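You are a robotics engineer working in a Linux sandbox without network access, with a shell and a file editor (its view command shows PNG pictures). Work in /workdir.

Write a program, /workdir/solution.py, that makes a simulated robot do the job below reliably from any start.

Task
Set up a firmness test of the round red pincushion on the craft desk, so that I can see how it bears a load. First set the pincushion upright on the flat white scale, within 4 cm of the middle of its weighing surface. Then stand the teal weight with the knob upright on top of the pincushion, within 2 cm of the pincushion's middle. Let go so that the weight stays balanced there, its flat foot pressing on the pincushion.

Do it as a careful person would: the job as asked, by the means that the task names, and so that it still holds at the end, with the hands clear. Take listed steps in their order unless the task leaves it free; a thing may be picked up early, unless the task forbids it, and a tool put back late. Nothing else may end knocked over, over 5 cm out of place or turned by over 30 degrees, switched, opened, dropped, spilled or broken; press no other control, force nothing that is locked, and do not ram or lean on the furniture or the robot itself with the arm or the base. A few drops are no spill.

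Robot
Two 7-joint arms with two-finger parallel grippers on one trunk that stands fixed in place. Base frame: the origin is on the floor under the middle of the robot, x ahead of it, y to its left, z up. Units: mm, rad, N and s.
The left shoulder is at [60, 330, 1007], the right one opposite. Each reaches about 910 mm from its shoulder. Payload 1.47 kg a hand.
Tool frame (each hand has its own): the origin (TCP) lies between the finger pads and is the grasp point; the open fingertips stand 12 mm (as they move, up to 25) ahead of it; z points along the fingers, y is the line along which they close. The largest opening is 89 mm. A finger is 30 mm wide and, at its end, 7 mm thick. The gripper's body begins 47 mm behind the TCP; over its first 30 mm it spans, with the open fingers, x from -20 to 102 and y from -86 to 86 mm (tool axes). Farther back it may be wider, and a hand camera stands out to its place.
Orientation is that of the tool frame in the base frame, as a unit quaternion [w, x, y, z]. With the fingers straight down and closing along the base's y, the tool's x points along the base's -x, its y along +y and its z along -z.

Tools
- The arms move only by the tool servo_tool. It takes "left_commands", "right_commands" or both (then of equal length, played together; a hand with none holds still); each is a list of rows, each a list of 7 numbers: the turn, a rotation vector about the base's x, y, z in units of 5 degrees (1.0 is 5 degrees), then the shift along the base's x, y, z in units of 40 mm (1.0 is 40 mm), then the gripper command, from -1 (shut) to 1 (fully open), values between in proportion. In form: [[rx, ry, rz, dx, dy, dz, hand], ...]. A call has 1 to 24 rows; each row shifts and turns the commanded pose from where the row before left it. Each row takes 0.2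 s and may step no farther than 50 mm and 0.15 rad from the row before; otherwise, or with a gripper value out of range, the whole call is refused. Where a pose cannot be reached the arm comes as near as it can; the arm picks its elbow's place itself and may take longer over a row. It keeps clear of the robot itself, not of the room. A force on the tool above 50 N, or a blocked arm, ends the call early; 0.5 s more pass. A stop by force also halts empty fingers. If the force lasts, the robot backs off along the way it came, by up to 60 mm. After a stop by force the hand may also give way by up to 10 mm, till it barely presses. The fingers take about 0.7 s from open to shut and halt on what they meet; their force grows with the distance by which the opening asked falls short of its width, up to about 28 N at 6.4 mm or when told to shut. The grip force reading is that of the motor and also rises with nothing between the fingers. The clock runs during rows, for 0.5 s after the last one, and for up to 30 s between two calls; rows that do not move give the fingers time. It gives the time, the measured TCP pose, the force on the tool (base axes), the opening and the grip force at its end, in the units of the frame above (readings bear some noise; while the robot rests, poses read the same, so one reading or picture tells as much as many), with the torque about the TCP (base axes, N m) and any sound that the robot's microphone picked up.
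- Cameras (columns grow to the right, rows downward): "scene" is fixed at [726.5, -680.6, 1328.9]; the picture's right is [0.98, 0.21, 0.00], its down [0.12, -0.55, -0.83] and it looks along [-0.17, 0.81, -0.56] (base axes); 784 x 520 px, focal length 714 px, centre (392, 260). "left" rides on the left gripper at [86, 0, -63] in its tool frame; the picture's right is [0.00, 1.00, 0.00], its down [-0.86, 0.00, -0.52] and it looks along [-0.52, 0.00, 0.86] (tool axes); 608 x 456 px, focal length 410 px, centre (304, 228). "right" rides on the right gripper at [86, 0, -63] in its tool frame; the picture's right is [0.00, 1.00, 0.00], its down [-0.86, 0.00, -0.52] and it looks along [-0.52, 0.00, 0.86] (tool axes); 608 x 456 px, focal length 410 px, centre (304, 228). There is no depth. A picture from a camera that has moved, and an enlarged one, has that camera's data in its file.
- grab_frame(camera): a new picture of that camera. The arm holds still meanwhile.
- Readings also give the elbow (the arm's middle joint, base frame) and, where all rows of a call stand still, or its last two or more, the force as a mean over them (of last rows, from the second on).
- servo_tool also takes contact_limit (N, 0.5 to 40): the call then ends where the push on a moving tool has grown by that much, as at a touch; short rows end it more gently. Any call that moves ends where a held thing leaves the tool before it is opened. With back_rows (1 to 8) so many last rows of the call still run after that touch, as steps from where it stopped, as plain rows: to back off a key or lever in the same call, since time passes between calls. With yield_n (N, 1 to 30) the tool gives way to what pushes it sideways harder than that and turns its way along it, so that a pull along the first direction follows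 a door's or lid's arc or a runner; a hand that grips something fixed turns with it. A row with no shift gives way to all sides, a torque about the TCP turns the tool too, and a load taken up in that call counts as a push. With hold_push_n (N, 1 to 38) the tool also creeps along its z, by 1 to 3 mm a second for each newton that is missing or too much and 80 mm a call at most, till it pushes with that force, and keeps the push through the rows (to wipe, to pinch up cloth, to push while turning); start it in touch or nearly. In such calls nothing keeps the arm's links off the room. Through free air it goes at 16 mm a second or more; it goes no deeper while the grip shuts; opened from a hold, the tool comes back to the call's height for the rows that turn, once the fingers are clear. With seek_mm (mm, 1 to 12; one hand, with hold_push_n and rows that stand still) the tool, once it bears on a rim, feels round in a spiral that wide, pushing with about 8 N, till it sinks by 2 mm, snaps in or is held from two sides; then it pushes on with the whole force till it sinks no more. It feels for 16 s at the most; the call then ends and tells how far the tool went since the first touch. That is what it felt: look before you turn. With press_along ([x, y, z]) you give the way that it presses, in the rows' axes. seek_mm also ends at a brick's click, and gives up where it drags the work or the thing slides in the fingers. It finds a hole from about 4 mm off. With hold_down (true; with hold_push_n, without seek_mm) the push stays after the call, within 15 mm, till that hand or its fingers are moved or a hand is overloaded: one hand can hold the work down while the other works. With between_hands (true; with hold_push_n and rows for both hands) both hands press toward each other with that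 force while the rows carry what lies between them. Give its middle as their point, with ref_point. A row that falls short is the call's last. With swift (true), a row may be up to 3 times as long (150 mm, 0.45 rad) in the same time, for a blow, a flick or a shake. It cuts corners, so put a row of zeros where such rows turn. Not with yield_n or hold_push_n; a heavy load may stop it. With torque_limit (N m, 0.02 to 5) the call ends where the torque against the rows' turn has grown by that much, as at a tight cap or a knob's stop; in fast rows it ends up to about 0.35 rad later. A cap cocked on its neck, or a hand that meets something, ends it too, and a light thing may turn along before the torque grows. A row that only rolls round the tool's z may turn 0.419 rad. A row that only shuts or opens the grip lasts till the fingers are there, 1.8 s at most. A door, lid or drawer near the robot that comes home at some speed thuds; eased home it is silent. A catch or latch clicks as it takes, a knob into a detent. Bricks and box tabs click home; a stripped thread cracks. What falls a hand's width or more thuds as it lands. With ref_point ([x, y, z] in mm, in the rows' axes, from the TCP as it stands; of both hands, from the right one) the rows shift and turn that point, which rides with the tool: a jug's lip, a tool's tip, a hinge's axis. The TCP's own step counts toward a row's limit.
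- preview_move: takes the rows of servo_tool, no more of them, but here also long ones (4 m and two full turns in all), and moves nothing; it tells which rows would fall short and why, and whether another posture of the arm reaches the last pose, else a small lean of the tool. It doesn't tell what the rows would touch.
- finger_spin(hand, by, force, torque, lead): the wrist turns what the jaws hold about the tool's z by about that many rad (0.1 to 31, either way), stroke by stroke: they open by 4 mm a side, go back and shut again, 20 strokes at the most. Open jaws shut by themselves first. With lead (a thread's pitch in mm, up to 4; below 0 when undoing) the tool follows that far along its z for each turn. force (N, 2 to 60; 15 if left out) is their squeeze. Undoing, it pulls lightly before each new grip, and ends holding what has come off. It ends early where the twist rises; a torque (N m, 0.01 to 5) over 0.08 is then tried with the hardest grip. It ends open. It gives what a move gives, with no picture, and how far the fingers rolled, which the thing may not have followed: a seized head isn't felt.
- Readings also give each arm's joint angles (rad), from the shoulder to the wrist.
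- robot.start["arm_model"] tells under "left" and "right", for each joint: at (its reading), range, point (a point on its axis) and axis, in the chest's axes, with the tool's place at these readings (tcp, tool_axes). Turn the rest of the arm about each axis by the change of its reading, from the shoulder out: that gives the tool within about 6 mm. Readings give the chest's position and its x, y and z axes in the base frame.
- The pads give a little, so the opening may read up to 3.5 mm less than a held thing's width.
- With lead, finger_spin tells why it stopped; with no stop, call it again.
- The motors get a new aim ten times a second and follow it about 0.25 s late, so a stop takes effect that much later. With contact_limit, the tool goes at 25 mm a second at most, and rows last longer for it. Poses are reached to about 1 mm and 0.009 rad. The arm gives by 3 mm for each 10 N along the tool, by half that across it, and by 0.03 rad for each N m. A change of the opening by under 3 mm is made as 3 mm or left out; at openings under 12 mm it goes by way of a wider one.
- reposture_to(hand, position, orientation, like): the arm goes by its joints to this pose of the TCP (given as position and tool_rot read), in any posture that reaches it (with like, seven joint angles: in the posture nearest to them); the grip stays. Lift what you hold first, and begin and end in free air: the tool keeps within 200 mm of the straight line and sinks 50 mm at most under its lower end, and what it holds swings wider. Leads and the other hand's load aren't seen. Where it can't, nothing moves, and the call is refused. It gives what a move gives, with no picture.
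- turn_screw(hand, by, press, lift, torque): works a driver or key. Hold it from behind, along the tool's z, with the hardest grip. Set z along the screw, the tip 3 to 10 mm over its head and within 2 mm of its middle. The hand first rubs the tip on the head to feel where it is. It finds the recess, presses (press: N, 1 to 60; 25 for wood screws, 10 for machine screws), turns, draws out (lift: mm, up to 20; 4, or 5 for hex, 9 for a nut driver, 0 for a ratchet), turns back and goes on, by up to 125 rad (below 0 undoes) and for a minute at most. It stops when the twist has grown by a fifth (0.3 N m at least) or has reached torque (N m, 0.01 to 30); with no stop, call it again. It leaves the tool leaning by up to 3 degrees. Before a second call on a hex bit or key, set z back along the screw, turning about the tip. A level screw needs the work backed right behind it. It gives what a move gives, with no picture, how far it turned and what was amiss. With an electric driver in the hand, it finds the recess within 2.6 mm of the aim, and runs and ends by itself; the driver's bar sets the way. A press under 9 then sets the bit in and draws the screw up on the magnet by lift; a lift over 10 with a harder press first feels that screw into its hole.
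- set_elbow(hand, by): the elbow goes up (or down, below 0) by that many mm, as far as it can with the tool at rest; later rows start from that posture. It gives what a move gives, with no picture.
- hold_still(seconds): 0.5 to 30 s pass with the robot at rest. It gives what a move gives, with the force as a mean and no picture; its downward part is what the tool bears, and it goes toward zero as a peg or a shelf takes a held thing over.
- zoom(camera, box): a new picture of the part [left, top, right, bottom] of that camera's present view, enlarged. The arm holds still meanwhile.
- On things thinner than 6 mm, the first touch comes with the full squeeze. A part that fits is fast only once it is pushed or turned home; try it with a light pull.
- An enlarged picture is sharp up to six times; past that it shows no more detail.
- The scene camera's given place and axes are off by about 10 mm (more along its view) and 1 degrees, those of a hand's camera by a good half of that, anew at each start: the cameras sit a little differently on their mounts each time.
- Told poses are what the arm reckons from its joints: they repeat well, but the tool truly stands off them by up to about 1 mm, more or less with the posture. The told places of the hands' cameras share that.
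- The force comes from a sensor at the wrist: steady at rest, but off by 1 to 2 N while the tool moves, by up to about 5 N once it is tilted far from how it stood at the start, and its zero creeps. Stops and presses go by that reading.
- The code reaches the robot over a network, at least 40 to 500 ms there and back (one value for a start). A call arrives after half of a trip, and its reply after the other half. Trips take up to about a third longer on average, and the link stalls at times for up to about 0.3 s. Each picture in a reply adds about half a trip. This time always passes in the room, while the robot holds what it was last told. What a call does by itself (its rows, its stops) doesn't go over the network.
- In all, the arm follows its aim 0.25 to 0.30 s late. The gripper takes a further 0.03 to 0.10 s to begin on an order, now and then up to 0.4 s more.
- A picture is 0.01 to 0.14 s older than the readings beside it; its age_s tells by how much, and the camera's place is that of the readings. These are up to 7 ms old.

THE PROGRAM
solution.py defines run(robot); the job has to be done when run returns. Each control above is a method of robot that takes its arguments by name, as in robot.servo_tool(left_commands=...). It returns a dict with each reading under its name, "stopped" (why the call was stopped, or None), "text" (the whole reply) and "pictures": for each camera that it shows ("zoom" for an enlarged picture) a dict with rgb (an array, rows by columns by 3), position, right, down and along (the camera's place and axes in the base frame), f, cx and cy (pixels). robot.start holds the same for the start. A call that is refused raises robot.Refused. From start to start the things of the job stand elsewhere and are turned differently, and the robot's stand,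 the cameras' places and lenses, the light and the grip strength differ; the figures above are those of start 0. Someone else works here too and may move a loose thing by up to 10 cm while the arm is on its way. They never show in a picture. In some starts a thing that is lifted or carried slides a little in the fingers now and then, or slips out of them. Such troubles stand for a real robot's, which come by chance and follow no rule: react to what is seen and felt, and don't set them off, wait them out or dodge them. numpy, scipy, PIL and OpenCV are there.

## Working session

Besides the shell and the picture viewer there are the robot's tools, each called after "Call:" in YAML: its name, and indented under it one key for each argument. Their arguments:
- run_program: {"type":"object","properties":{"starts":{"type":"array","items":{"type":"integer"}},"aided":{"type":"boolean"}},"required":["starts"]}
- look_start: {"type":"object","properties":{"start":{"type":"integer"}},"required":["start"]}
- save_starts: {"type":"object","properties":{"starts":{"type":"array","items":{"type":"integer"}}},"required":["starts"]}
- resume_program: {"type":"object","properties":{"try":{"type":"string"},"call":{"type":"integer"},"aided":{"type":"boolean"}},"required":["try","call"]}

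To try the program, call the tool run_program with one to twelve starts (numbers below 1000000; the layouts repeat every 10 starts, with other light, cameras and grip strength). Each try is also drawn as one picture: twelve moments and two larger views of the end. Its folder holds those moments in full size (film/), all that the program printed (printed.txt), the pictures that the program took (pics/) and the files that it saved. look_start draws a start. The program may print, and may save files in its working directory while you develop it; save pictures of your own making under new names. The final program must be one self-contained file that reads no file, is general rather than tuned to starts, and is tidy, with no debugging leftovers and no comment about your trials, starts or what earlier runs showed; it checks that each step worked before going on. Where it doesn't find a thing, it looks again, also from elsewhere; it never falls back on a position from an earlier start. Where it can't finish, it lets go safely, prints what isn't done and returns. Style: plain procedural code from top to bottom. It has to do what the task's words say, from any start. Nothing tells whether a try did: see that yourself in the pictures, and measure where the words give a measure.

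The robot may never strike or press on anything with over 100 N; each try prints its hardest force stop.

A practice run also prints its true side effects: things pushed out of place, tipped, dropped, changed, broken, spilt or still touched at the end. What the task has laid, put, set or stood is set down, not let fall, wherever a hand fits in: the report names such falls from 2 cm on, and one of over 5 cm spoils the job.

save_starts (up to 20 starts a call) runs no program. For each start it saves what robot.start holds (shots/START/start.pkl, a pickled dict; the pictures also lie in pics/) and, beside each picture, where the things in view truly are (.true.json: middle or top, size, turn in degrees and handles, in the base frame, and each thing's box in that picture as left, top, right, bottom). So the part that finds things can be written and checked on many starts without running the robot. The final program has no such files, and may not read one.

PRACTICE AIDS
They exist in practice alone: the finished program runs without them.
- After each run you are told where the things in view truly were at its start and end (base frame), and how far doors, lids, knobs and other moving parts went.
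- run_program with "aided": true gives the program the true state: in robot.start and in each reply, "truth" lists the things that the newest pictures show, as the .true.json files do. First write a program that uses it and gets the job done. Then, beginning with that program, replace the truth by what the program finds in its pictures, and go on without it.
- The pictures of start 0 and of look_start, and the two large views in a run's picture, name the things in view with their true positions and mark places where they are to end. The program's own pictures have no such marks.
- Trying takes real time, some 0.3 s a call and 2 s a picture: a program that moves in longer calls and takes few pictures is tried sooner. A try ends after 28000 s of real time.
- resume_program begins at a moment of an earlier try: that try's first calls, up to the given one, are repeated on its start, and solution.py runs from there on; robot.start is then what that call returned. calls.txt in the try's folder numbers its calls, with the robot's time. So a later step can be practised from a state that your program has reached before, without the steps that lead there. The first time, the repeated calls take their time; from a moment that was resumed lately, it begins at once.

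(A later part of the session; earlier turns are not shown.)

View /workdir/my/m_scene_0.png

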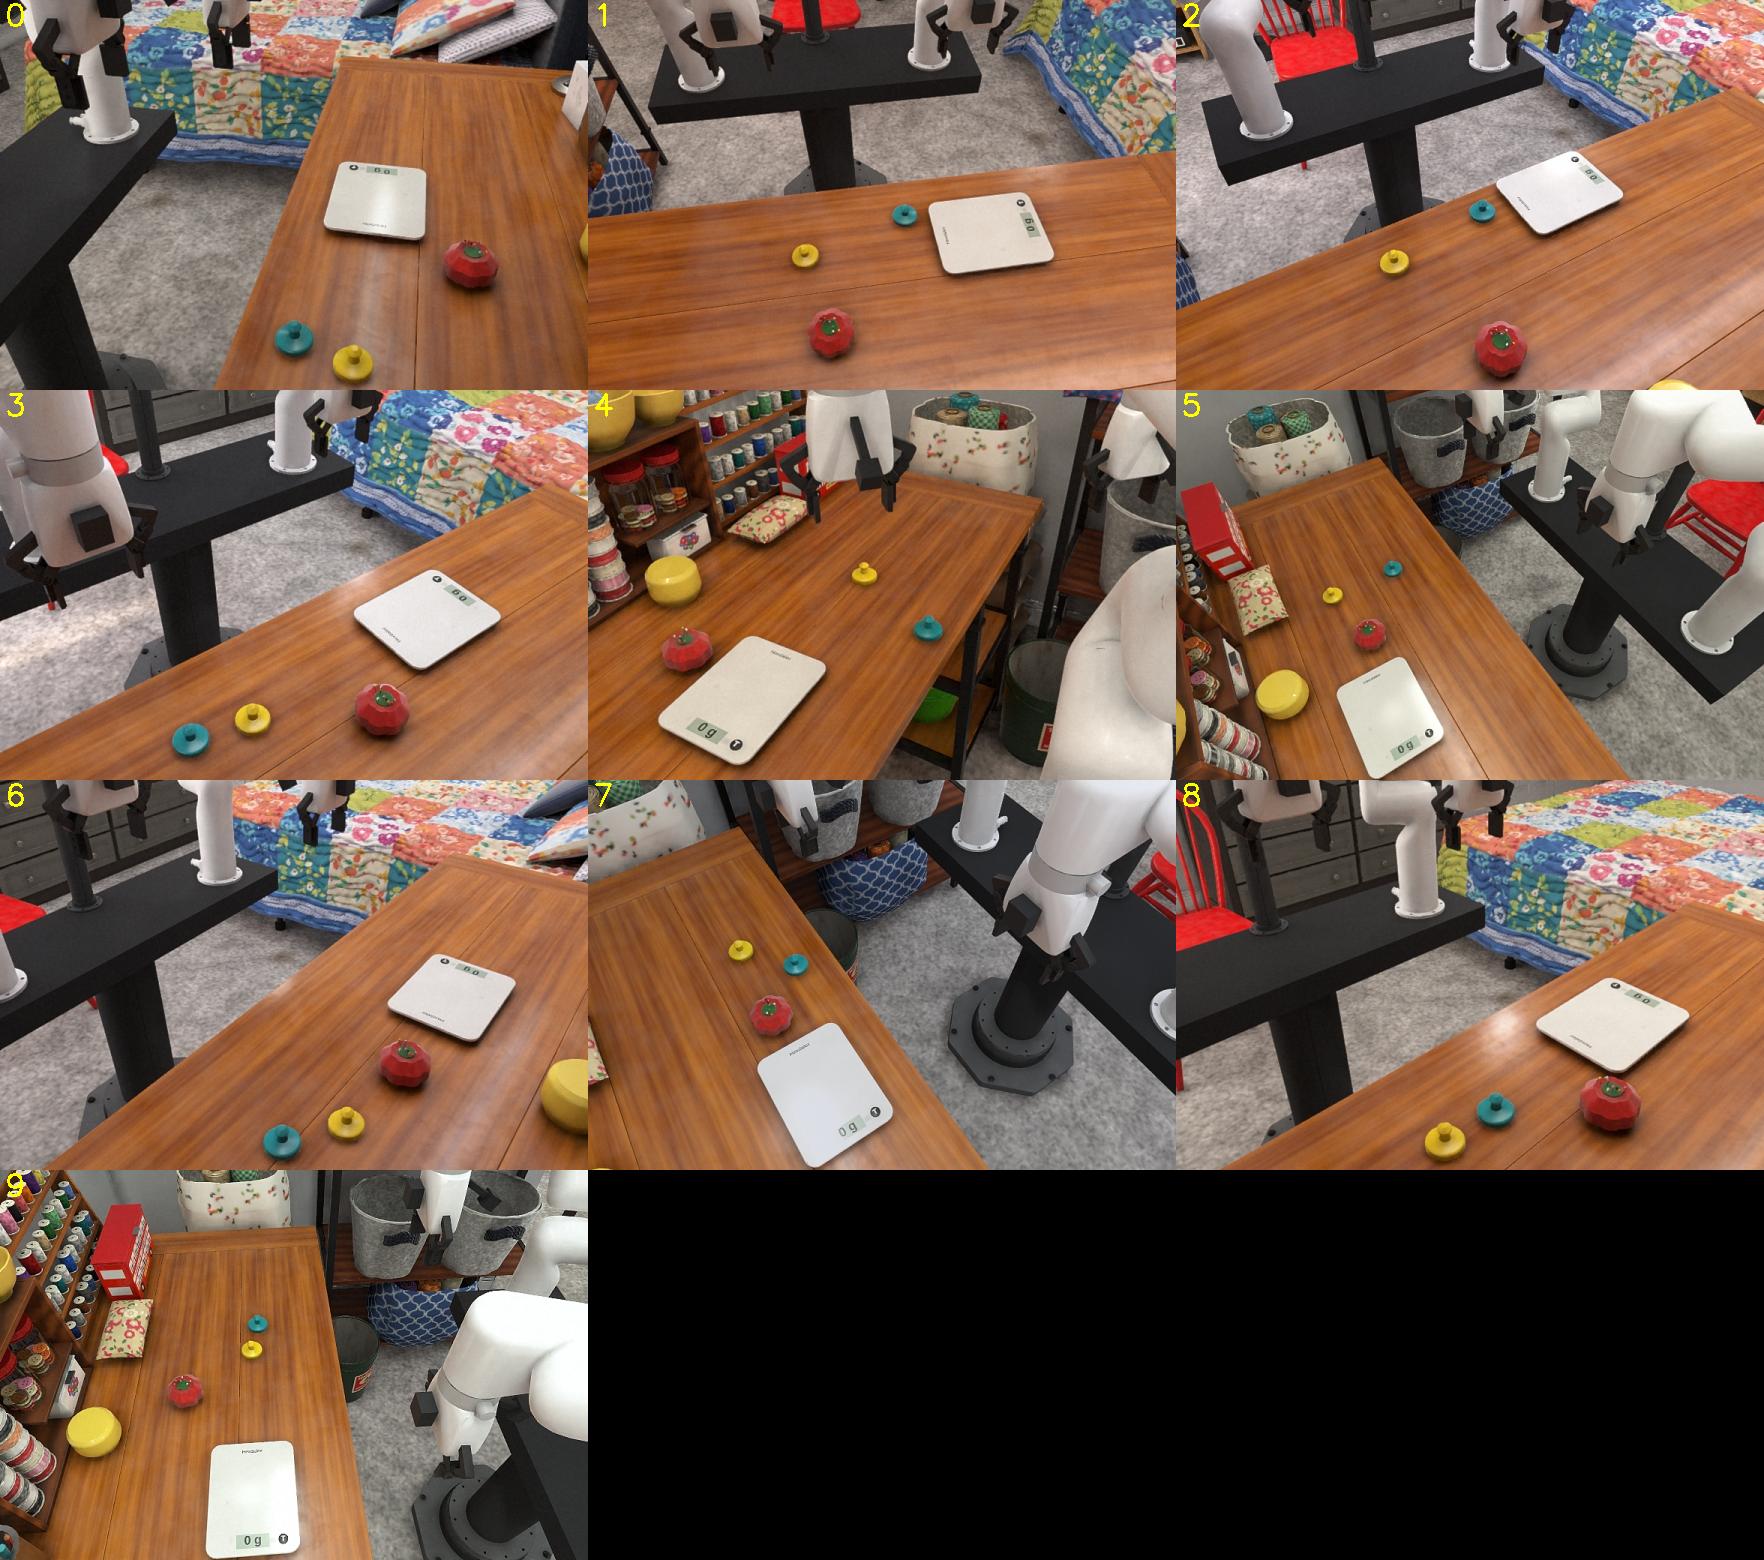

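View /workdir/my/m_scene_10.png

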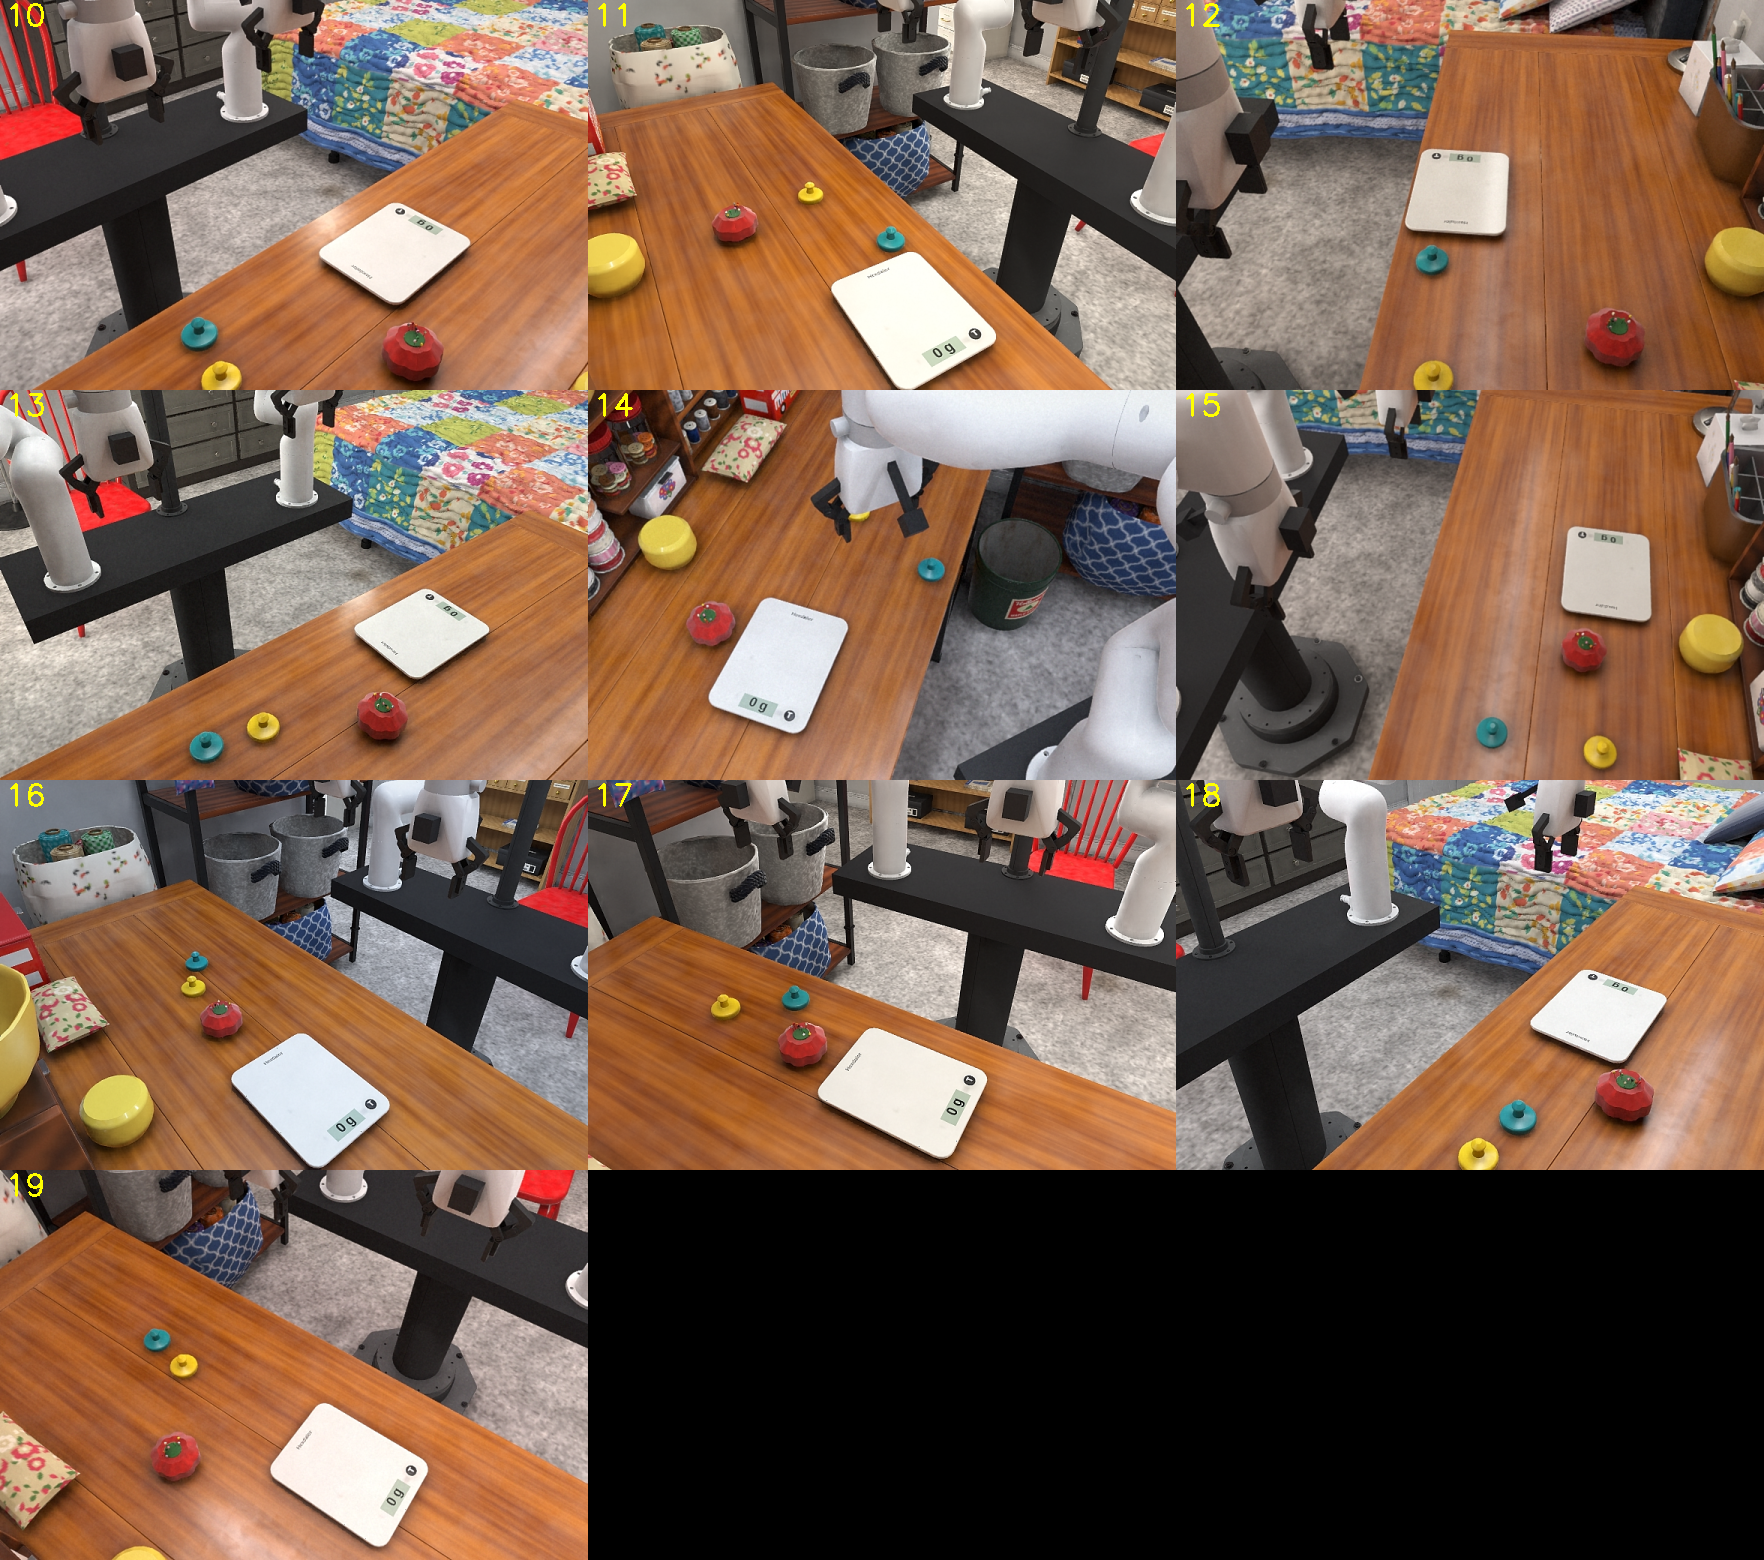

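View /workdir/my/m_left_0.png

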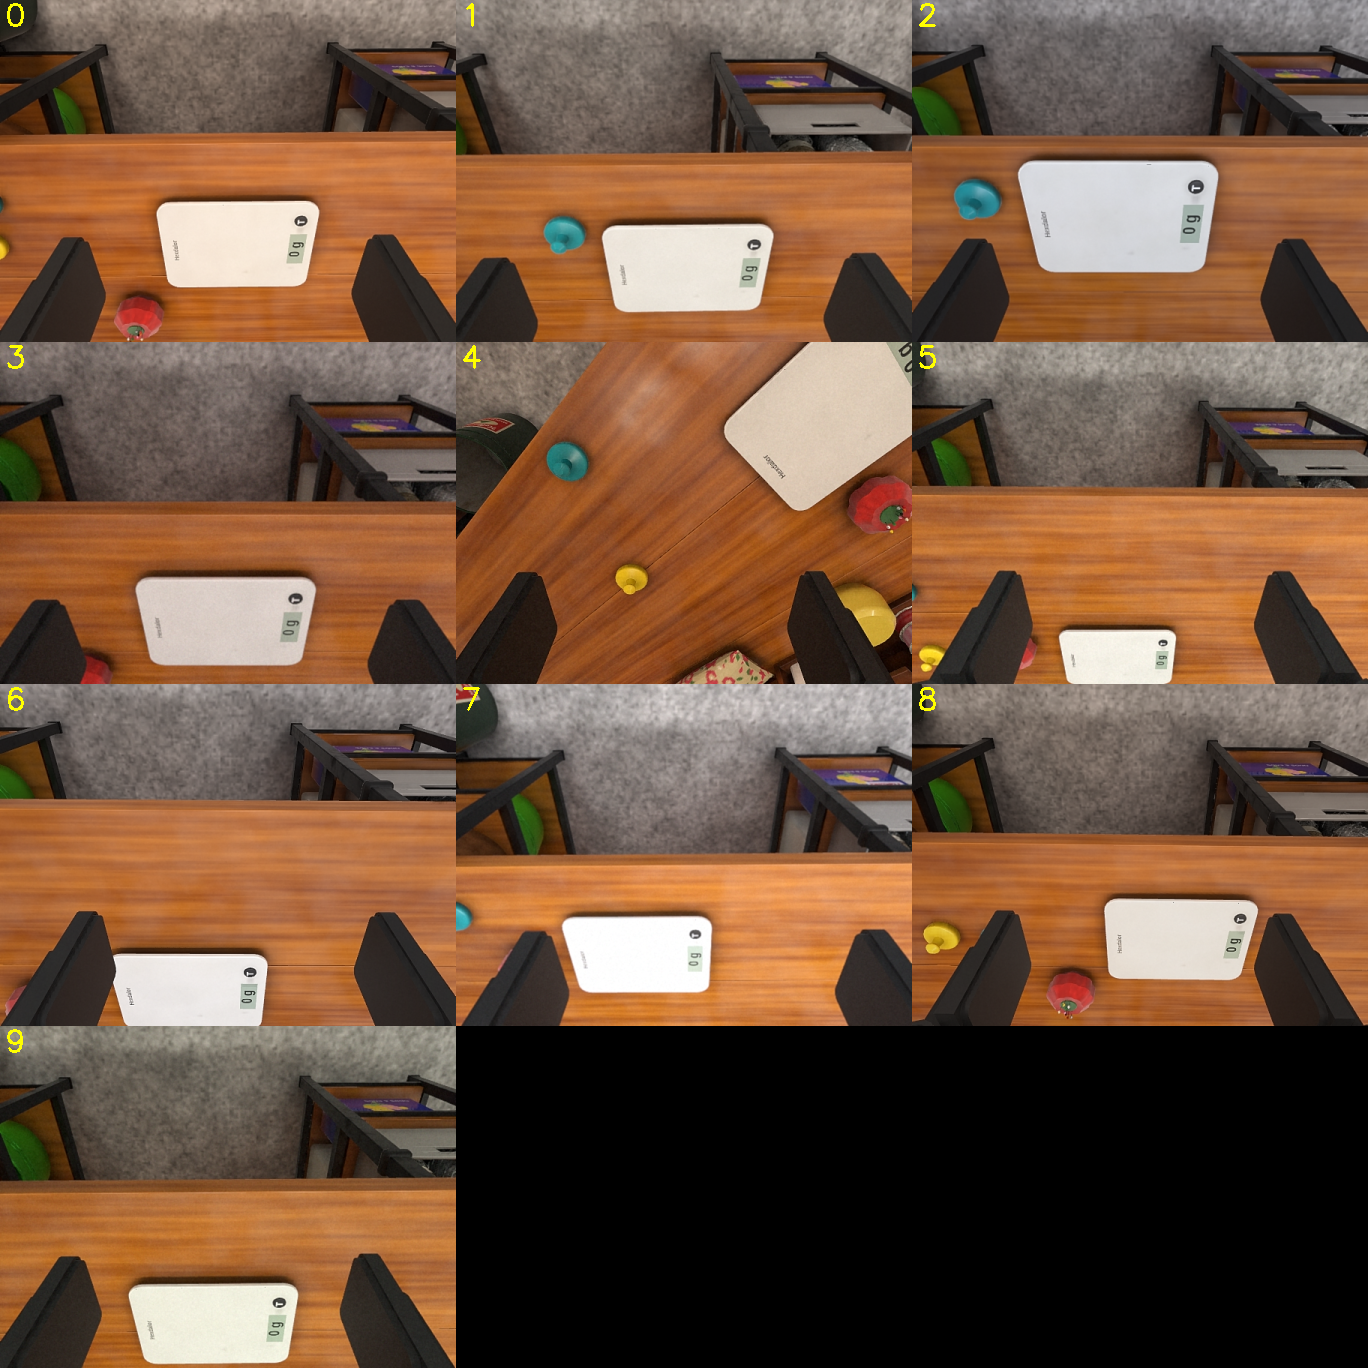

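```bash
cd /workdir; python3 -c "
import json
for i in range(20):
    seen={}
    for cam in ['scene','left','right']:
        t=json.load(open(f'shots/{i}/pics/000_{cam}.true.json'))
        for th in t['things']:
            seen.setdefault(th['name'],[th,[]])[1].append(cam[0])
    print(i)
    for n,(th,c) in sorted(seen.items()):
        print('   ',n,th.get('centre',th.get('top')),th.get('size'),th.get('yaw'),th.get('tilt'),th.get('foot_top_z'),c)
"
```

```text
0
    pattern weight [618.0, -213.0, 779.0] [52.0, 52.0, 38.0] 168.0 0 [760.0, 798.0] ['s', 'l', 'r']
    pincushion [852.0, -33.0, 784.0] [72.0, 72.0, 48.0] -71.0 0 [760.0, 808.0] ['s', 'l', 'r']
    yarn scale [700.0, 133.0, 769.0] [170.0, 220.0, 18.0] -180.0 0 [760.0, 778.0] ['s', 'l', 'r']
    yarn scale pan [700.0, 115.0, 778.0] [146.0, 140.0] -180.0 None None ['s', 'l', 'r']
    yarn scale tare button [645.0, 219.0, 779.0] None None None None ['s', 'l', 'r']
1
    pattern weight [633.0, 153.0, 779.0] [52.0, 52.0, 38.0] -106.0 0 [760.0, 798.0] ['s', 's', 'l', 'l', 'r', 'r']
    pincushion [867.0, -17.0, 784.0] [72.0, 72.0, 48.0] 11.0 0 [760.0, 808.0] ['s', 'l', 'r']
    yarn scale [700.0, 313.0, 769.0] [170.0, 220.0, 18.0] -180.0 0 [760.0, 778.0] ['s', 'l', 'r']
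    yarn scale pan [700.0, 295.0, 778.0] [146.0, 140.0] -180.0 None None ['s', 'l', 'r']
    yarn scale tare button [645.0, 399.0, 779.0] None None None None ['s', 'l', 'r']
2
    pattern weight [601.0, -18.0, 779.0] [52.0, 52.0, 38.0] -166.0 0 [760.0, 798.0] ['s', 's', 'l', 'l', 'r', 'r']
    pincushion [868.0, -145.0, 784.0] [72.0, 72.0, 48.0] -10.0 0 [760.0, 808.0] ['s', 'l', 'r']
    yarn scale [630.0, 150.0, 769.0] [170.0, 220.0, 18.0] -180.0 0 [760.0, 778.0] ['s', 'l', 'r']
    yarn scale pan [630.0, 132.0, 778.0] [146.0, 140.0] -180.0 None None ['s', 'l', 'r']
    yarn scale tare button [575.0, 236.0, 779.0] None None None None ['s', 'l', 'r']
3
    pattern weight [678.0, -306.0, 779.0] [52.0, 52.0, 38.0] 64.0 0 [760.0, 798.0] ['s', 's', 'l', 'l', 'r', 'r']
    pincushion [805.0, -59.0, 784.0] [72.0, 72.0, 48.0] 144.0 0 [760.0, 808.0] ['s', 'l', 'r']
    yarn scale [700.0, 154.0, 769.0] [170.0, 220.0, 18.0] -180.0 0 [760.0, 778.0] ['s', 'l', 'r']
    yarn scale pan [700.0, 136.0, 778.0] [146.0, 140.0] -180.0 None None ['s', 'l', 'r']
    yarn scale tare button [645.0, 240.0, 779.0] None None None None ['s', 'l', 'r']
4
    pattern weight [501.0, 325.0, 779.0] [52.0, 52.0, 38.0] 146.0 0 [760.0, 798.0] ['s', 's', 'l', 'l', 'r', 'r']
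    pincushion [556.0, 737.0, 784.0] [72.0, 72.0, 48.0] -38.0 0 [760.0, 808.0] ['s', 'l', 'r']
    yarn scale [439.0, 651.0, 769.0] [170.0, 220.0, 18.0] -135.0 0 [760.0, 778.0] ['s', 'l', 'r']
    yarn scale pan [452.0, 638.0, 778.0] [146.0, 140.0] -135.0 None None ['s', 'l', 'r']
    yarn scale tare button [340.0, 673.0, 779.0] None None None None ['s', 'l', 'r']
5
    pattern weight [667.0, -269.0, 779.0] [52.0, 52.0, 38.0] -148.0 0 [760.0, 798.0] ['s', 'l', 'r']
    pincushion [805.0, -96.0, 784.0] [72.0, 72.0, 48.0] 111.0 0 [760.0, 808.0] ['s', 'l', 'r']
    yarn scale pan [844.0, 82.0, 778.0] [146.0, 140.0] -180.0 None None ['s', 'l', 'r']
6
    pattern weight [770.0, -298.0, 779.0] [52.0, 52.0, 38.0] 138.0 0 [760.0, 798.0] ['s', 'l', 'r']
    pincushion [841.0, -79.0, 784.0] [72.0, 72.0, 48.0] 115.0 0 [760.0, 808.0] ['s', 'l', 'r']
    yarn scale [824.0, 150.0, 769.0] [170.0, 220.0, 18.0] -180.0 0 [760.0, 778.0] ['s', 'l', 'r']
    yarn scale pan [824.0, 132.0, 778.0] [146.0, 140.0] -180.0 None None ['s', 'l', 'r']
    yarn scale tare button [769.0, 236.0, 779.0] None None None None ['s', 'l', 'r']
7
    pattern weight [667.0, -200.0, 779.0] [52.0, 52.0, 38.0] 163.0 0 [760.0, 798.0] ['s', 's', 'l', 'l', 'r', 'r']
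    pincushion [764.0, -108.0, 784.0] [72.0, 72.0, 48.0] 48.0 0 [760.0, 808.0] ['s', 'l', 'r']
    yarn scale [750.0, 72.0, 769.0] [170.0, 220.0, 18.0] -180.0 0 [760.0, 778.0] ['s', 'l', 'r']
    yarn scale pan [750.0, 54.0, 778.0] [146.0, 140.0] -180.0 None None ['s', 'l', 'r']
    yarn scale tare button [695.0, 158.0, 779.0] None None None None ['s', 'l', 'r']
8
    pattern weight [707.0, -44.0, 779.0] [52.0, 52.0, 38.0] -92.0 0 [760.0, 798.0] ['s', 's', 'l', 'l', 'r', 'r']
    pincushion [813.0, 66.0, 784.0] [72.0, 72.0, 48.0] 149.0 0 [760.0, 808.0] ['s', 'l', 'r']
    yarn scale [700.0, 241.0, 769.0] [170.0, 220.0, 18.0] -180.0 0 [760.0, 778.0] ['s', 'l', 'r']
    yarn scale pan [700.0, 223.0, 778.0] [146.0, 140.0] -180.0 None None ['s', 'l', 'r']
    yarn scale tare button [645.0, 327.0, 779.0] None None None None ['s', 'l', 'r']
9
    pattern weight [732.0, -356.0, 779.0] [52.0, 52.0, 38.0] 171.0 0 [760.0, 798.0] ['s', 'l', 'r']
    pincushion [898.0, -147.0, 784.0] [72.0, 72.0, 48.0] 146.0 0 [760.0, 808.0] ['s', 'l', 'r']
    yarn scale [748.0, 100.0, 769.0] [170.0, 220.0, 18.0] -180.0 0 [760.0, 778.0] ['s', 'l', 'r']
    yarn scale pan [748.0, 82.0, 778.0] [146.0, 140.0] -180.0 None None ['s', 'l', 'r']
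    yarn scale tare button [693.0, 186.0, 779.0] None None None None ['s', 'l', 'r']
10
    pattern weight [618.0, -213.0, 779.0] [52.0, 52.0, 38.0] 168.0 0 [760.0, 798.0] ['s', 's', 'l', 'l', 'r', 'r']
    pincushion [852.0, -33.0, 784.0] [72.0, 72.0, 48.0] -71.0 0 [760.0, 808.0] ['s', 'l', 'r']
    yarn scale [700.0, 133.0, 769.0] [170.0, 220.0, 18.0] 180.0 0 [760.0, 778.0] ['s', 'l', 'r']
    yarn scale pan [700.0, 115.0, 778.0] [146.0, 140.0] 180.0 None None ['s', 'l', 'r']
    yarn scale tare button [645.0, 219.0, 779.0] None None None None ['s', 'l', 'r']
11
    pattern weight [633.0, 153.0, 779.0] [52.0, 52.0, 38.0] -106.0 0 [760.0, 798.0] ['s', 's', 'l', 'l', 'r', 'r']
    pincushion [867.0, -17.0, 784.0] [72.0, 72.0, 48.0] 11.0 0 [760.0, 808.0] ['s', 'l', 'r']
    yarn scale [700.0, 313.0, 769.0] [170.0, 220.0, 18.0] -180.0 0 [760.0, 778.0] ['s', 'l', 'r']
    yarn scale pan [700.0, 295.0, 778.0] [146.0, 140.0] -180.0 None None ['s', 'l', 'r']
    yarn scale tare button [645.0, 399.0, 779.0] None None None None ['s', 'l', 'r']
12
    pattern weight [601.0, -18.0, 779.0] [52.0, 52.0, 38.0] -166.0 0 [760.0, 798.0] ['s', 's', 'l', 'l', 'r', 'r']
    pincushion [868.0, -145.0, 784.0] [72.0, 72.0, 48.0] -10.0 0 [760.0, 808.0] ['s', 'l', 'r']
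    yarn scale [630.0, 150.0, 769.0] [170.0, 220.0, 18.0] -180.0 0 [760.0, 778.0] ['s', 'l', 'r']
    yarn scale pan [630.0, 132.0, 778.0] [146.0, 140.0] -180.0 None None ['s', 'l', 'r']
    yarn scale tare button [575.0, 236.0, 779.0] None None None None ['s', 'l', 'r']
13
    pattern weight [678.0, -306.0, 779.0] [52.0, 52.0, 38.0] 64.0 0 [760.0, 798.0] ['s', 's', 'l', 'l', 'r', 'r']
    pincushion [805.0, -59.0, 784.0] [72.0, 72.0, 48.0] 144.0 0 [760.0, 808.0] ['s', 'l', 'r']
    yarn scale pan [700.0, 136.0, 778.0] [146.0, 140.0] -180.0 None None ['s', 'l', 'r']
    yarn scale tare button [645.0, 240.0, 779.0] None None None None ['s', 'l', 'r']
14
    pattern weight [501.0, 325.0, 779.0] [52.0, 52.0, 38.0] 146.0 0 [760.0, 798.0] ['s', 's', 'l', 'l', 'r', 'r']
    pincushion [556.0, 737.0, 784.0] [72.0, 72.0, 48.0] -38.0 0 [760.0, 808.0] ['s', 'l', 'r']
    yarn scale [439.0, 651.0, 769.0] [170.0, 220.0, 18.0] -135.0 0 [760.0, 778.0] ['s', 'l', 'r']
    yarn scale pan [452.0, 638.0, 778.0] [146.0, 140.0] -135.0 None None ['s', 'l', 'r']
    yarn scale tare button [340.0, 673.0, 779.0] None None None None ['s', 'l', 'r']
15
    pattern weight [667.0, -269.0, 779.0] [52.0, 52.0, 38.0] -148.0 0 [760.0, 798.0] ['s', 'l', 'r']
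    pincushion [805.0, -96.0, 784.0] [72.0, 72.0, 48.0] 111.0 0 [760.0, 808.0] ['s', 'l', 'r']
    yarn scale pan [844.0, 82.0, 778.0] [146.0, 140.0] -180.0 None None ['s', 'l', 'r']
    yarn scale tare button [789.0, 186.0, 779.0] None None None None ['s', 'l', 'r']
16
    pattern weight [770.0, -298.0, 779.0] [52.0, 52.0, 38.0] 138.0 0 [760.0, 798.0] ['s', 'l', 'r']
    pincushion [841.0, -79.0, 784.0] [72.0, 72.0, 48.0] 115.0 0 [760.0, 808.0] ['s', 'l', 'r']
    yarn scale [824.0, 150.0, 769.0] [170.0, 220.0, 18.0] -180.0 0 [760.0, 778.0] ['s', 'l', 'r']
    yarn scale pan [824.0, 132.0, 778.0] [146.0, 140.0] -180.0 None None ['s', 'l', 'r']
    yarn scale tare button [769.0, 236.0, 779.0] None None None None ['s', 'l', 'r']
17
    pattern weight [667.0, -200.0, 779.0] [52.0, 52.0, 38.0] 163.0 0 [760.0, 798.0] ['s', 's', 'l', 'l', 'r', 'r']
    pincushion [764.0, -108.0, 784.0] [72.0, 72.0, 48.0] 48.0 0 [760.0, 808.0] ['s', 'l', 'r']
    project pouch [520.0, -693.0, 1150.0] [120.0, 250.0, 52.0] 180.0 90 [1025.0, 1275.0] ['s', 'l', 'r']
    yarn scale [750.0, 72.0, 769.0] [170.0, 220.0, 18.0] -180.0 0 [760.0, 778.0] ['s', 'l', 'r']
    yarn scale pan [750.0, 54.0, 778.0] [146.0, 140.0] -180.0 None None ['s', 'l', 'r']
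    yarn scale tare button [695.0, 158.0, 779.0] None None None None ['s', 'l', 'r']
18
    pattern weight [707.0, -44.0, 779.0] [52.0, 52.0, 38.0] -92.0 0 [760.0, 798.0] ['s', 'l', 'r']
    pincushion [813.0, 66.0, 784.0] [72.0, 72.0, 48.0] 149.0 0 [760.0, 808.0] ['s', 'l', 'r']
    yarn scale [700.0, 241.0, 769.0] [170.0, 220.0, 18.0] 180.0 0 [760.0, 778.0] ['s', 'l', 'r']
    yarn scale pan [700.0, 223.0, 778.0] [146.0, 140.0] 180.0 None None ['s', 'l', 'r']
    yarn scale tare button [645.0, 327.0, 779.0] None None None None ['s', 'l', 'r']
19
    pattern weight [732.0, -356.0, 779.0] [52.0, 52.0, 38.0] 171.0 0 [760.0, 798.0] ['s', 's', 'l', 'l', 'r', 'r']
    pincushion [898.0, -147.0, 784.0] [72.0, 72.0, 48.0] 146.0 0 [760.0, 808.0] ['s', 'l', 'r']
    yarn scale [748.0, 100.0, 769.0] [170.0, 220.0, 18.0] -180.0 0 [760.0, 778.0] ['s', 'l', 'r']
    yarn scale pan [748.0, 82.0, 778.0] [146.0, 140.0] -180.0 None None ['s', 'l', 'r']
    yarn scale tare button [693.0, 186.0, 779.0] None None None None ['s', 'l', 'r']
```

```bash
cd /workdir; cat > my/lib0.py <<'E'
import numpy as np, pickle
from scipy.spatial.transform import Rotation as Rot
SH={'left':np.array([60,330,1007.]),'right':np.array([60,-330,1007.])}
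def R_of(q): return Rot.from_quat([q[1],q[2],q[3],q[0]]).as_matrix()
def q_of(R):
    x,y,z,w=Rot.from_matrix(R).as_quat(); return [float(w),float(x),float(y),float(z)]
def frame(yaw,tilt):
    o=np.array([np.cos(yaw),np.sin(yaw),0]);up=np.array([0,0,1.])
    z=o*np.sin(tilt)-up*np.cos(tilt); x=o*np.cos(tilt)+up*np.sin(tilt)
    return np.column_stack([x,np.cross(z,x),z])
def rows_to(p0,R0,p,R,g,step=45,turn=0.14):
    d=np.array(p)-p0; rv=Rot.from_matrix(R@R0.T).as_rotvec()
    n=int(max(1,np.ceil(np.linalg.norm(d)/step),np.ceil(np.linalg.norm(rv)/turn)))
    return [[float(v) for v in list(rv/n/np.radians(5))+list(d/n/40)+[g]]]*n
def go(robot,st,h,p,R,g,step=45,**kw):
    rows=rows_to(np.array(st[h+'_position']),R_of(st[h+'_tool_rot']),p,R,g,step)
    for i in range(0,len(rows),24):
        st=robot.servo_tool(**{h+'_commands':rows[i:i+24]},**kw)
        if st['stopped']: break
    print('go',np.round(p,1),'->',st[h+'_position'],'rot err',np.round(Rot.from_matrix(R@R_of(st[h+'_tool_rot']).T).as_rotvec(),3),'w',st[h+'_width'],'gf',st[h+'_grip_force'],'F',st[h+'_wrist_force'],'t',st['time_s'],st['stopped'],list(st.get('pictures',{})),st[h+'_joint angles'])
    return st
def thing(st,name):
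    T=st['truth']
    if isinstance(T,dict): T=T.get('things',T)
    return [t for t in T if t['name']==name]
E
cat my/lib0.py > solution.py; cat >> solution.py <<'E'
def run(robot):
    st=robot.start
    print(st['truth'])
    c=np.array(thing(st,'pincushion')[0]['centre']); w=np.array(thing(st,'pattern weight')[0]['centre'])
    h='right'
    d=c-SH[h]; yaw=np.arctan2(d[1],d[0]); o=np.array([np.cos(yaw),np.sin(yaw),0])
    r=robot.reposture_to(hand=h,position=[600,-200,1000],orientation=q_of(frame(yaw,np.radians(45))))
    print(r['text']); st=r
    p0=np.array(st[h+'_position']);R0=R_of(st[h+'_tool_rot'])
    for tilt in (30,45,55):
        R=frame(yaw,np.radians(tilt))
        rv=Rot.from_matrix(R@R0.T).as_rotvec()
        t=SH[h]+o*800; t[2]=790
        rows=[list(rv/np.radians(5))+list((t-p0)/40)+[1]]+[[0,0,0]+list(o*10/40)+[1]]*10
        r=robot.preview_move(right_commands=[[float(v) for v in x] for x in rows]); print(tilt,r)
    st=go(robot,st,h,c-o*60+[0,0,120],frame(yaw,np.radians(45)),1)
    print(st['text'])
    st=go(robot,st,h,c-o*90+[0,0,50],frame(yaw,np.radians(60)),1)
    z=robot.zoom(camera='right',box=[152,0,456,228]); print(z['text'],{k:v for k,v in z['pictures']['zoom'].items() if k!='rgb'})
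    z=robot.zoom(camera='scene',box=[570,305,690,395])
    z=robot.zoom(camera='scene',box=[345,415,445,490])
    st=go(robot,st,h,c-o*90+[0,0,150],frame(yaw,np.radians(45)),1)
    st=go(robot,st,h,w+[0,0,80],frame(0,np.radians(30)),1)
    st=go(robot,st,h,w+[0,0,80],frame(0,np.radians(0)),0)
    st=go(robot,st,h,w+[0,0,80],frame(0,np.radians(0)),-1)
E
```

```text
(no output)
```

Call:
run_program:
  starts: [0]
  aided: true

```text
start 0: the program ran to its end; ended at 13 s after 13 calls; force stops 0; side effects: none; picture: runs/002_start0/film.png
truly, at the start (base frame, mm): pincushion middle [852.0, -33.0, 784.0], turned -71.0 degrees; yarn scale pan top [700.0, 115.0, 778.0], turned -180.0 degrees; pattern weight middle [618.0, -213.0, 779.0], turned 168.0 degrees; yarn scale tare button middle [645.0, 219.0, 779.0], slid to -0.0 (shut 0.0, open 2.0); yarn scale middle [700.0, 133.0, 769.0], turned -180.0 degrees
truly, at the end (base frame, mm): pincushion middle [852.0, -33.0, 784.0], turned -71.0 degrees; yarn scale pan top [700.0, 115.0, 778.0], turned -180.0 degrees; pattern weight middle [618.0, -213.0, 779.0], turned 168.0 degrees; pattern weight middle [700.0, -237.0, 779.0], turned 0.0 degrees; yarn scale tare button middle [645.0, 219.0, 779.0], slid to -0.0 (shut 0.0, open 2.0); yarn scale middle [700.0, 133.0, 769.0], turned -180.0 degrees
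truly, parts that move: yarn scale tare button slides from 0 (shut) to 2 (open) mm: -0 at the start, -0 to -0 on the way, -0 at the end
': 0, 'foot_top_z': [760.0, 798.0]}, {'name': 'yarn scale tare button', 'centre': [645.0, 219.0, 779.0], 'handles': [[645.0, 219.0, 781.0]], 'moves': 'slides', 'axis': [0.0, 0.0, -1.0], 'now': -0.0, 'shut_open': [0.0, 2.0]}, {'name': 'yarn scale', 'centre': [700.0, 133.0, 769.0], 'size': [170.0, 220.0, 18.0], 'yaw': -180.0, 'tilt': 0, 'foot_top_z': [760.0, 778.0]}], 'pictures': {}}
go [795.8 -54.1 904. ] -> [795.7, -54.2, 904.4] rot err [ 0.002 -0.001 -0.004] w 88.9 gf 0.1 F [3.5, -2.2, 0.2] t 4.6 None [] [0.4, 0.775, -0.042, 1.473, 0.127, 0.113, -0.101]
time_s: 4.6
left_position: [447.3, 119.9, 1037.6]
left_tool_rot: [0.0, 0.0, 1.0, 0.0]
left_wrist_force: [0.1, 0.2, 0.0]
left_ft_torque: [-0.04, 0.0, 0.01]
left_width: 88.9
left_grip_force: 0.0
left_joint angles: [0.717, -0.134, -0.206, 1.981, -0.028, 1.292, -2.62]
left_elbow: [76.0, 330.1, 1304.1]
right_position: [795.7, -54.2, 904.4]
right_tool_rot: [-0.068, 0.909, 0.167, 0.376]
right_wrist_force: [3.5, -2.2, 0.2]
right_ft_torque: [0.23, 0.35, 0.34]
right_width: 88.9
right_grip_force: 0.1
right_joint angles: [0.4, 0.775, -0.042, 1.473, 0.127, 0.113, -0.101]
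right_elbow: [283.9, -238.0, 1180.0]
right joints allow a turn about the tool's z of: [3.84, -3.84]
chest position: [-0.0, 0.0, 1007.0]
chest axes: [[1.0, 0.0001, 0.0], [-0.0001, 1.0, 0.0], [0.0, 0.0, 1.0]]
go [767.7 -64.6 834. ] -> [767.7, -65.0, 835.3] rot err [0.004 0.003 0.002] w 88.9 gf 0.1 F [4.2, -2.8, -0.9] t 6.4 None [] [0.309, 0.904, 0.091, 1.702, 0.091, -0.515, -0.141]
2.00 times; it has an f, cx and cy of its own {'position': array([756.7, -68.8, 941.3]), 'right': array([ 0.349 , -0.9372,  0.0056]), 'down': array([-0.8185, -0.3076, -0.4853]), 'along': array([ 0.4565,  0.1648, -0.8744]), 'f': 820.4, 'cx': 304.0, 'cy': 456.0, 'age_s': 0.111}
go [767.7 -64.6 934. ] -> [767.5, -64.4, 931.6] rot err [-0.001 -0.001 -0.001] w 88.9 gf 0.1 F [3.1, -2.0, -0.2] t 7.9 None [] [0.421, 0.632, -0.058, 1.634, 0.157, 0.094, -0.12]
go [ 618. -213.  859.] -> [618.7, -212.2, 859.3] rot err [-0.005  0.002 -0.003] w 88.9 gf 0.1 F [2.0, -1.2, 0.7] t 10.2 None [] [0.744, 0.302, -0.508, 2.279, 0.08, 0.087, 0.211]
go [ 618. -213.  859.] -> [618.0, -212.4, 860.1] rot err [ 0.004 -0.002  0.004] w 44.3 gf 0.0 F [-0.5, -0.4, 0.1] t 11.7 None [] [0.578, 0.483, -0.429, 1.759, 0.234, 0.953, 0.059]
go [ 618. -213.  859.] -> [617.2, -213.7, 858.7] rot err [ 0.004  0.004 -0.004] w 0.0 gf 22.7 F [0.1, 0.0, 0.2] t 13.3 None [] [0.576, 0.476, -0.428, 1.773, 0.232, 0.939, 0.051]
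```

```bash
cd /workdir; ls -R runs/002_start0 | head -50; cat runs/002_start0/calls.txt | cut -c1-200; cut -c1-1500 runs/002_start0/printed.txt | head -40
```

```text
runs/002_start0:
calls.txt
film
film.png
pics
printed.txt
solution.py

runs/002_start0/film:
00_0s.png
01_0s.png
02_6s.png
03_6s.png
04_6s.png
05_6s.png
06_12s.png
07_12s.png
08_12s.png
09_12s.png
10_13s.png
11_13s.png

runs/002_start0/pics:
000_left.json
000_left.png
000_right.json
000_right.png
000_scene.json
000_scene.png
008_zoom.json
008_zoom.png
009_zoom.json
009_zoom.png
010_zoom.json
010_zoom.png
1 2.6 s reposture_to
2 2.7 s preview_move
3 2.8 s preview_move
4 2.8 s preview_move
5 4.6 s servo_tool
6 6.4 s servo_tool
7 6.4 s zoom
8 6.5 s zoom
9 6.6 s zoom
10 7.9 s servo_tool
11 10.2 s servo_tool
12 11.7 s servo_tool
13 13.3 s servo_tool
[{'name': 'pincushion', 'centre': [852.0, -33.0, 784.0], 'size': [72.0, 72.0, 48.0], 'yaw': -71.0, 'tilt': 0, 'foot_top_z': [760.0, 808.0]}, {'name': 'yarn scale pan', 'top': [700.0, 115.0, 778.0], 'size': [146.0, 140.0], 'yaw': -180.0}, {'name': 'pattern weight', 'centre': [618.0, -213.0, 779.0], 'size': [52.0, 52.0, 38.0], 'yaw': 168.0, 'tilt': 0, 'foot_top_z': [760.0, 798.0]}, {'name': 'yarn scale tare button', 'centre': [645.0, 219.0, 779.0], 'handles': [[645.0, 219.0, 781.0]], 'moves': 'slides', 'axis': [0.0, 0.0, -1.0], 'now': -0.0, 'shut_open': [0.0, 2.0]}, {'name': 'yarn scale', 'centre': [700.0, 133.0, 769.0], 'size': [170.0, 220.0, 18.0], 'yaw': -180.0, 'tilt': 0, 'foot_top_z': [760.0, 778.0]}]
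time_s: 2.6
left_position: [447.3, 119.9, 1037.7]
left_tool_rot: [0.0, 0.0, 1.0, 0.0]
left_wrist_force: [-0.1, 0.2, 0.0]
left_ft_torque: [-0.04, -0.02, 0.0]
left_width: 88.9
left_grip_force: 0.0
left_joint angles: [0.717, -0.133, -0.206, 1.981, -0.028, 1.292, -2.621]
left_elbow: [76.0, 330.1, 1304.1]
right_position: [600.0, -199.9, 1000.1]
right_tool_rot: [-0.069, 0.91, 0.163, 0.376]
right_wrist_force: [3.4, -1.8, 0.1]
right_ft_torque: [0.2, 0.36, 0.33]
right_width: 88.9
right_grip_force: 0.0
right_joint angles: [-0.045, -0.084, 0.347, 2.37, 0.726, 0.089, -0.74]
right_elbow: [86.1, -313.0, 1303.0]
chest position: [-0.0, 0.0, 1007.0]
chest axes: [[1.0, 0.0, 0.0], [0.0, 1.0, 0.0], [0.0, 0.0, 1.0]]
30 {'stopped': None, 'text': 'right hand would fall short: row 5, 6, 7, 8, 9, 10, 11 (row 5: the arm is stretched; short by 3.0 mm and 0.0 rad; no clear posture reaches the last pose from here)', 'right hand would fall short': 'row 5, 6, 7, 8, 9, 10, 11 (row 5: the arm is stretched; short by 3.0 mm and 0.0 rad; no clear posture reaches the last pose from here)', 'truth': [{'name': 'pincushion', 'centre': [852.0, -33.0, 784.0], 'size': [72.0, 72.0, 48.0], 'yaw': -71.0, 'tilt': 0, 'foot_top_z': [760.0, 808.0]}, {'name': 'yarn scale pan', 'top': [700.0, 115.0, 778.0], 'size': [146.0, 140.0], 'yaw': -180.0}, {'name': 'pattern weight', 'centre': [618.0, -213.0, 779.0], 'size': [52.0, 52.0, 38.0], 'yaw': 168.0, 'tilt': 0, 'foot_top_z': [760.0, 798.0]}, {'name': 'pattern weight', 'centre': [700.0, -237.0, 779.0], 'size': [52.0, 52.0, 38.0], 'yaw': 0.0, 'tilt': 0, 'foot_top_z': [760.0, 798.0]}, {'name': 'yarn scale tare button', 'centre': [645.0, 219.0, 779.0], 'handles': [[645.0, 219.0, 781.0]], 'moves': 'slides', 'axis': [0.0, 0.0, -1.0], 'now': -0.0, 'shut_open': [0.0, 2.0]}, {'name':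 'yarn scale', 'centre': [700.0, 133.0, 769.0], 'size': [170.0, 220.0, 18.0], 'yaw': -180.0, 'tilt': 0, 'foot_top_z': [760.0, 778.0]}], 'pictures': {}}
45 {'stopped': None, 'text': 'right hand would fall short: row 9, 10, 11 (row 9: the arm is stretched; short by 10.0 mm and 0.0 rad; no clear posture reaches the last pose from here)', 'right hand would fall short': 'row 9, 10, 11 (row 9: the arm is stretched; short by 10.0 mm and 0.0 rad; no clear posture reaches the last pose from here)', 'truth': [{'name': 'pincushion', 'centre': [852.0, -33.0, 784.0], 'size': [72.0, 72.0, 48.0], 'yaw': -71.0, 'tilt': 0, 'foot_top_z': [760.0, 808.0]}, {'name': 'yarn scale pan', 'top': [700.0, 115.0, 778.0], 'size': [146.0, 140.0], 'yaw': -180.0}, {'name': 'pattern weight', 'centre': [618.0, -213.0, 779.0], 'size': [52.0, 52.0, 38.0], 'yaw': 168.0, 'tilt': 0, 'foot_top_z': [760.0, 798.0]}, {'name': 'pattern weight', 'centre': [700.0, -237.0, 779.0], 'size': [52.0, 52.0, 38.0], 'yaw': 0.0, 'tilt': 0, 'foot_top_z': [760.0, 798.0]}, {'name': 'yarn scale tare button', 'centre': [645.0, 219.0, 779.0], 'handles': [[645.0, 219.0, 781.0]], 'moves': 'slides', 'axis': [0.0, 0.0, -1.0], 'now': -0.0, 'shut_open': [0.0, 2.0]}, {'name': 'yarn scale', 'centre': [700.0, 133.0, 769.0], 'size': [170.0, 220.0, 18.0], 'yaw': -180.0, 'tilt': 0, 'foot_top_z': [760.0, 778.0]}], 'pictures': {}}
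55 {'stopped': None, 'text': 'right hand would fall short: row 10, 11 (row 10: the arm is stretched; short by 11.0 mm and 0.0 rad; no clear posture reaches the last pose from here)', 'right hand would fall short': 'row 10, 11 (row 10: the arm is stretched; short by 11.0 mm and 0.0 rad; no clear posture reaches the last pose from here)', 'truth': [{'name': 'pincushion', 'centre': [852.0, -33.0, 784.0], 'size': [72.0, 72.0, 48.0], 'yaw': -71.0, 'tilt': 0, 'foot_top_z': [760.0, 808.0]}, {'name': 'yarn scale pan', 'top': [700.0, 115.0, 778.0], 'size': [146.0, 140.0], 'yaw': -180.0}, {'name': 'pattern weight', 'centre': [618.0, -213.0, 779.0], 'size': [52.0, 52.0, 38.0], 'yaw': 168.0, 'tilt': 0, 'foot_top_z': [760.0, 798.0]}, {'name': 'pattern weight', 'centre': [700.0, -237.0, 779.0], 'size': [52.0, 52.0, 38.0], 'yaw': 0.0, 'tilt': 0, 'foot_top_z': [760.0, 798.0]}, {'name': 'yarn scale tare button', 'centre': [645.0, 219.0, 779.0], 'handles': [[645.0, 219.0, 781.0]], 'moves': 'slides', 'axis': [0.0, 0.0, -1.0], 'now': -0.0, 'shut_open': [0.0, 2.0]}, {'name': 'yarn scale', 'centre': [700.0, 133.0, 769.0], 'size': [170.0, 220.0, 18.0], 'yaw': -180.0, 'tilt': 0, 'foot_top_z': [760.0, 778.0]}], 'pictures': {}}
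go [795.8 -54.1 904. ] -> [795.7, -54.2, 904.4] rot err [ 0.002 -0.001 -0.004] w 88.9 gf 0.1 F [3.5, -2.2, 0.2] t 4.6 None [] [0.4, 0.775, -0.042, 1.473, 0.127, 0.113, -0.101]
time_s: 4.6
left_position: [447.3, 119.9, 1037.6]
left_tool_rot: [0.0, 0.0, 1.0, 0.0]
left_wrist_force: [0.1, 0.2, 0.0]
left_ft_torque: [-0.04, 0.0, 0.01]
left_width: 88.9
left_grip_force: 0.0
left_joint angles: [0.717, -0.134, -0.206, 1.981, -0.028, 1.292, -2.62]
left_elbow: [76.0, 330.1, 1304.1]
right_position: [795.7, -54.2, 904.4]
right_tool_rot: [-0.068, 0.909, 0.167, 0.376]
right_wrist_force: [3.5, -2.2, 0.2]
right_ft_torque: [0.23, 0.35, 0.34]
right_width: 88.9
right_grip_force: 0.1
right_joint angles: [0.4, 0.775, -0.042, 1.473, 0.127, 0.113, -0.101]
```

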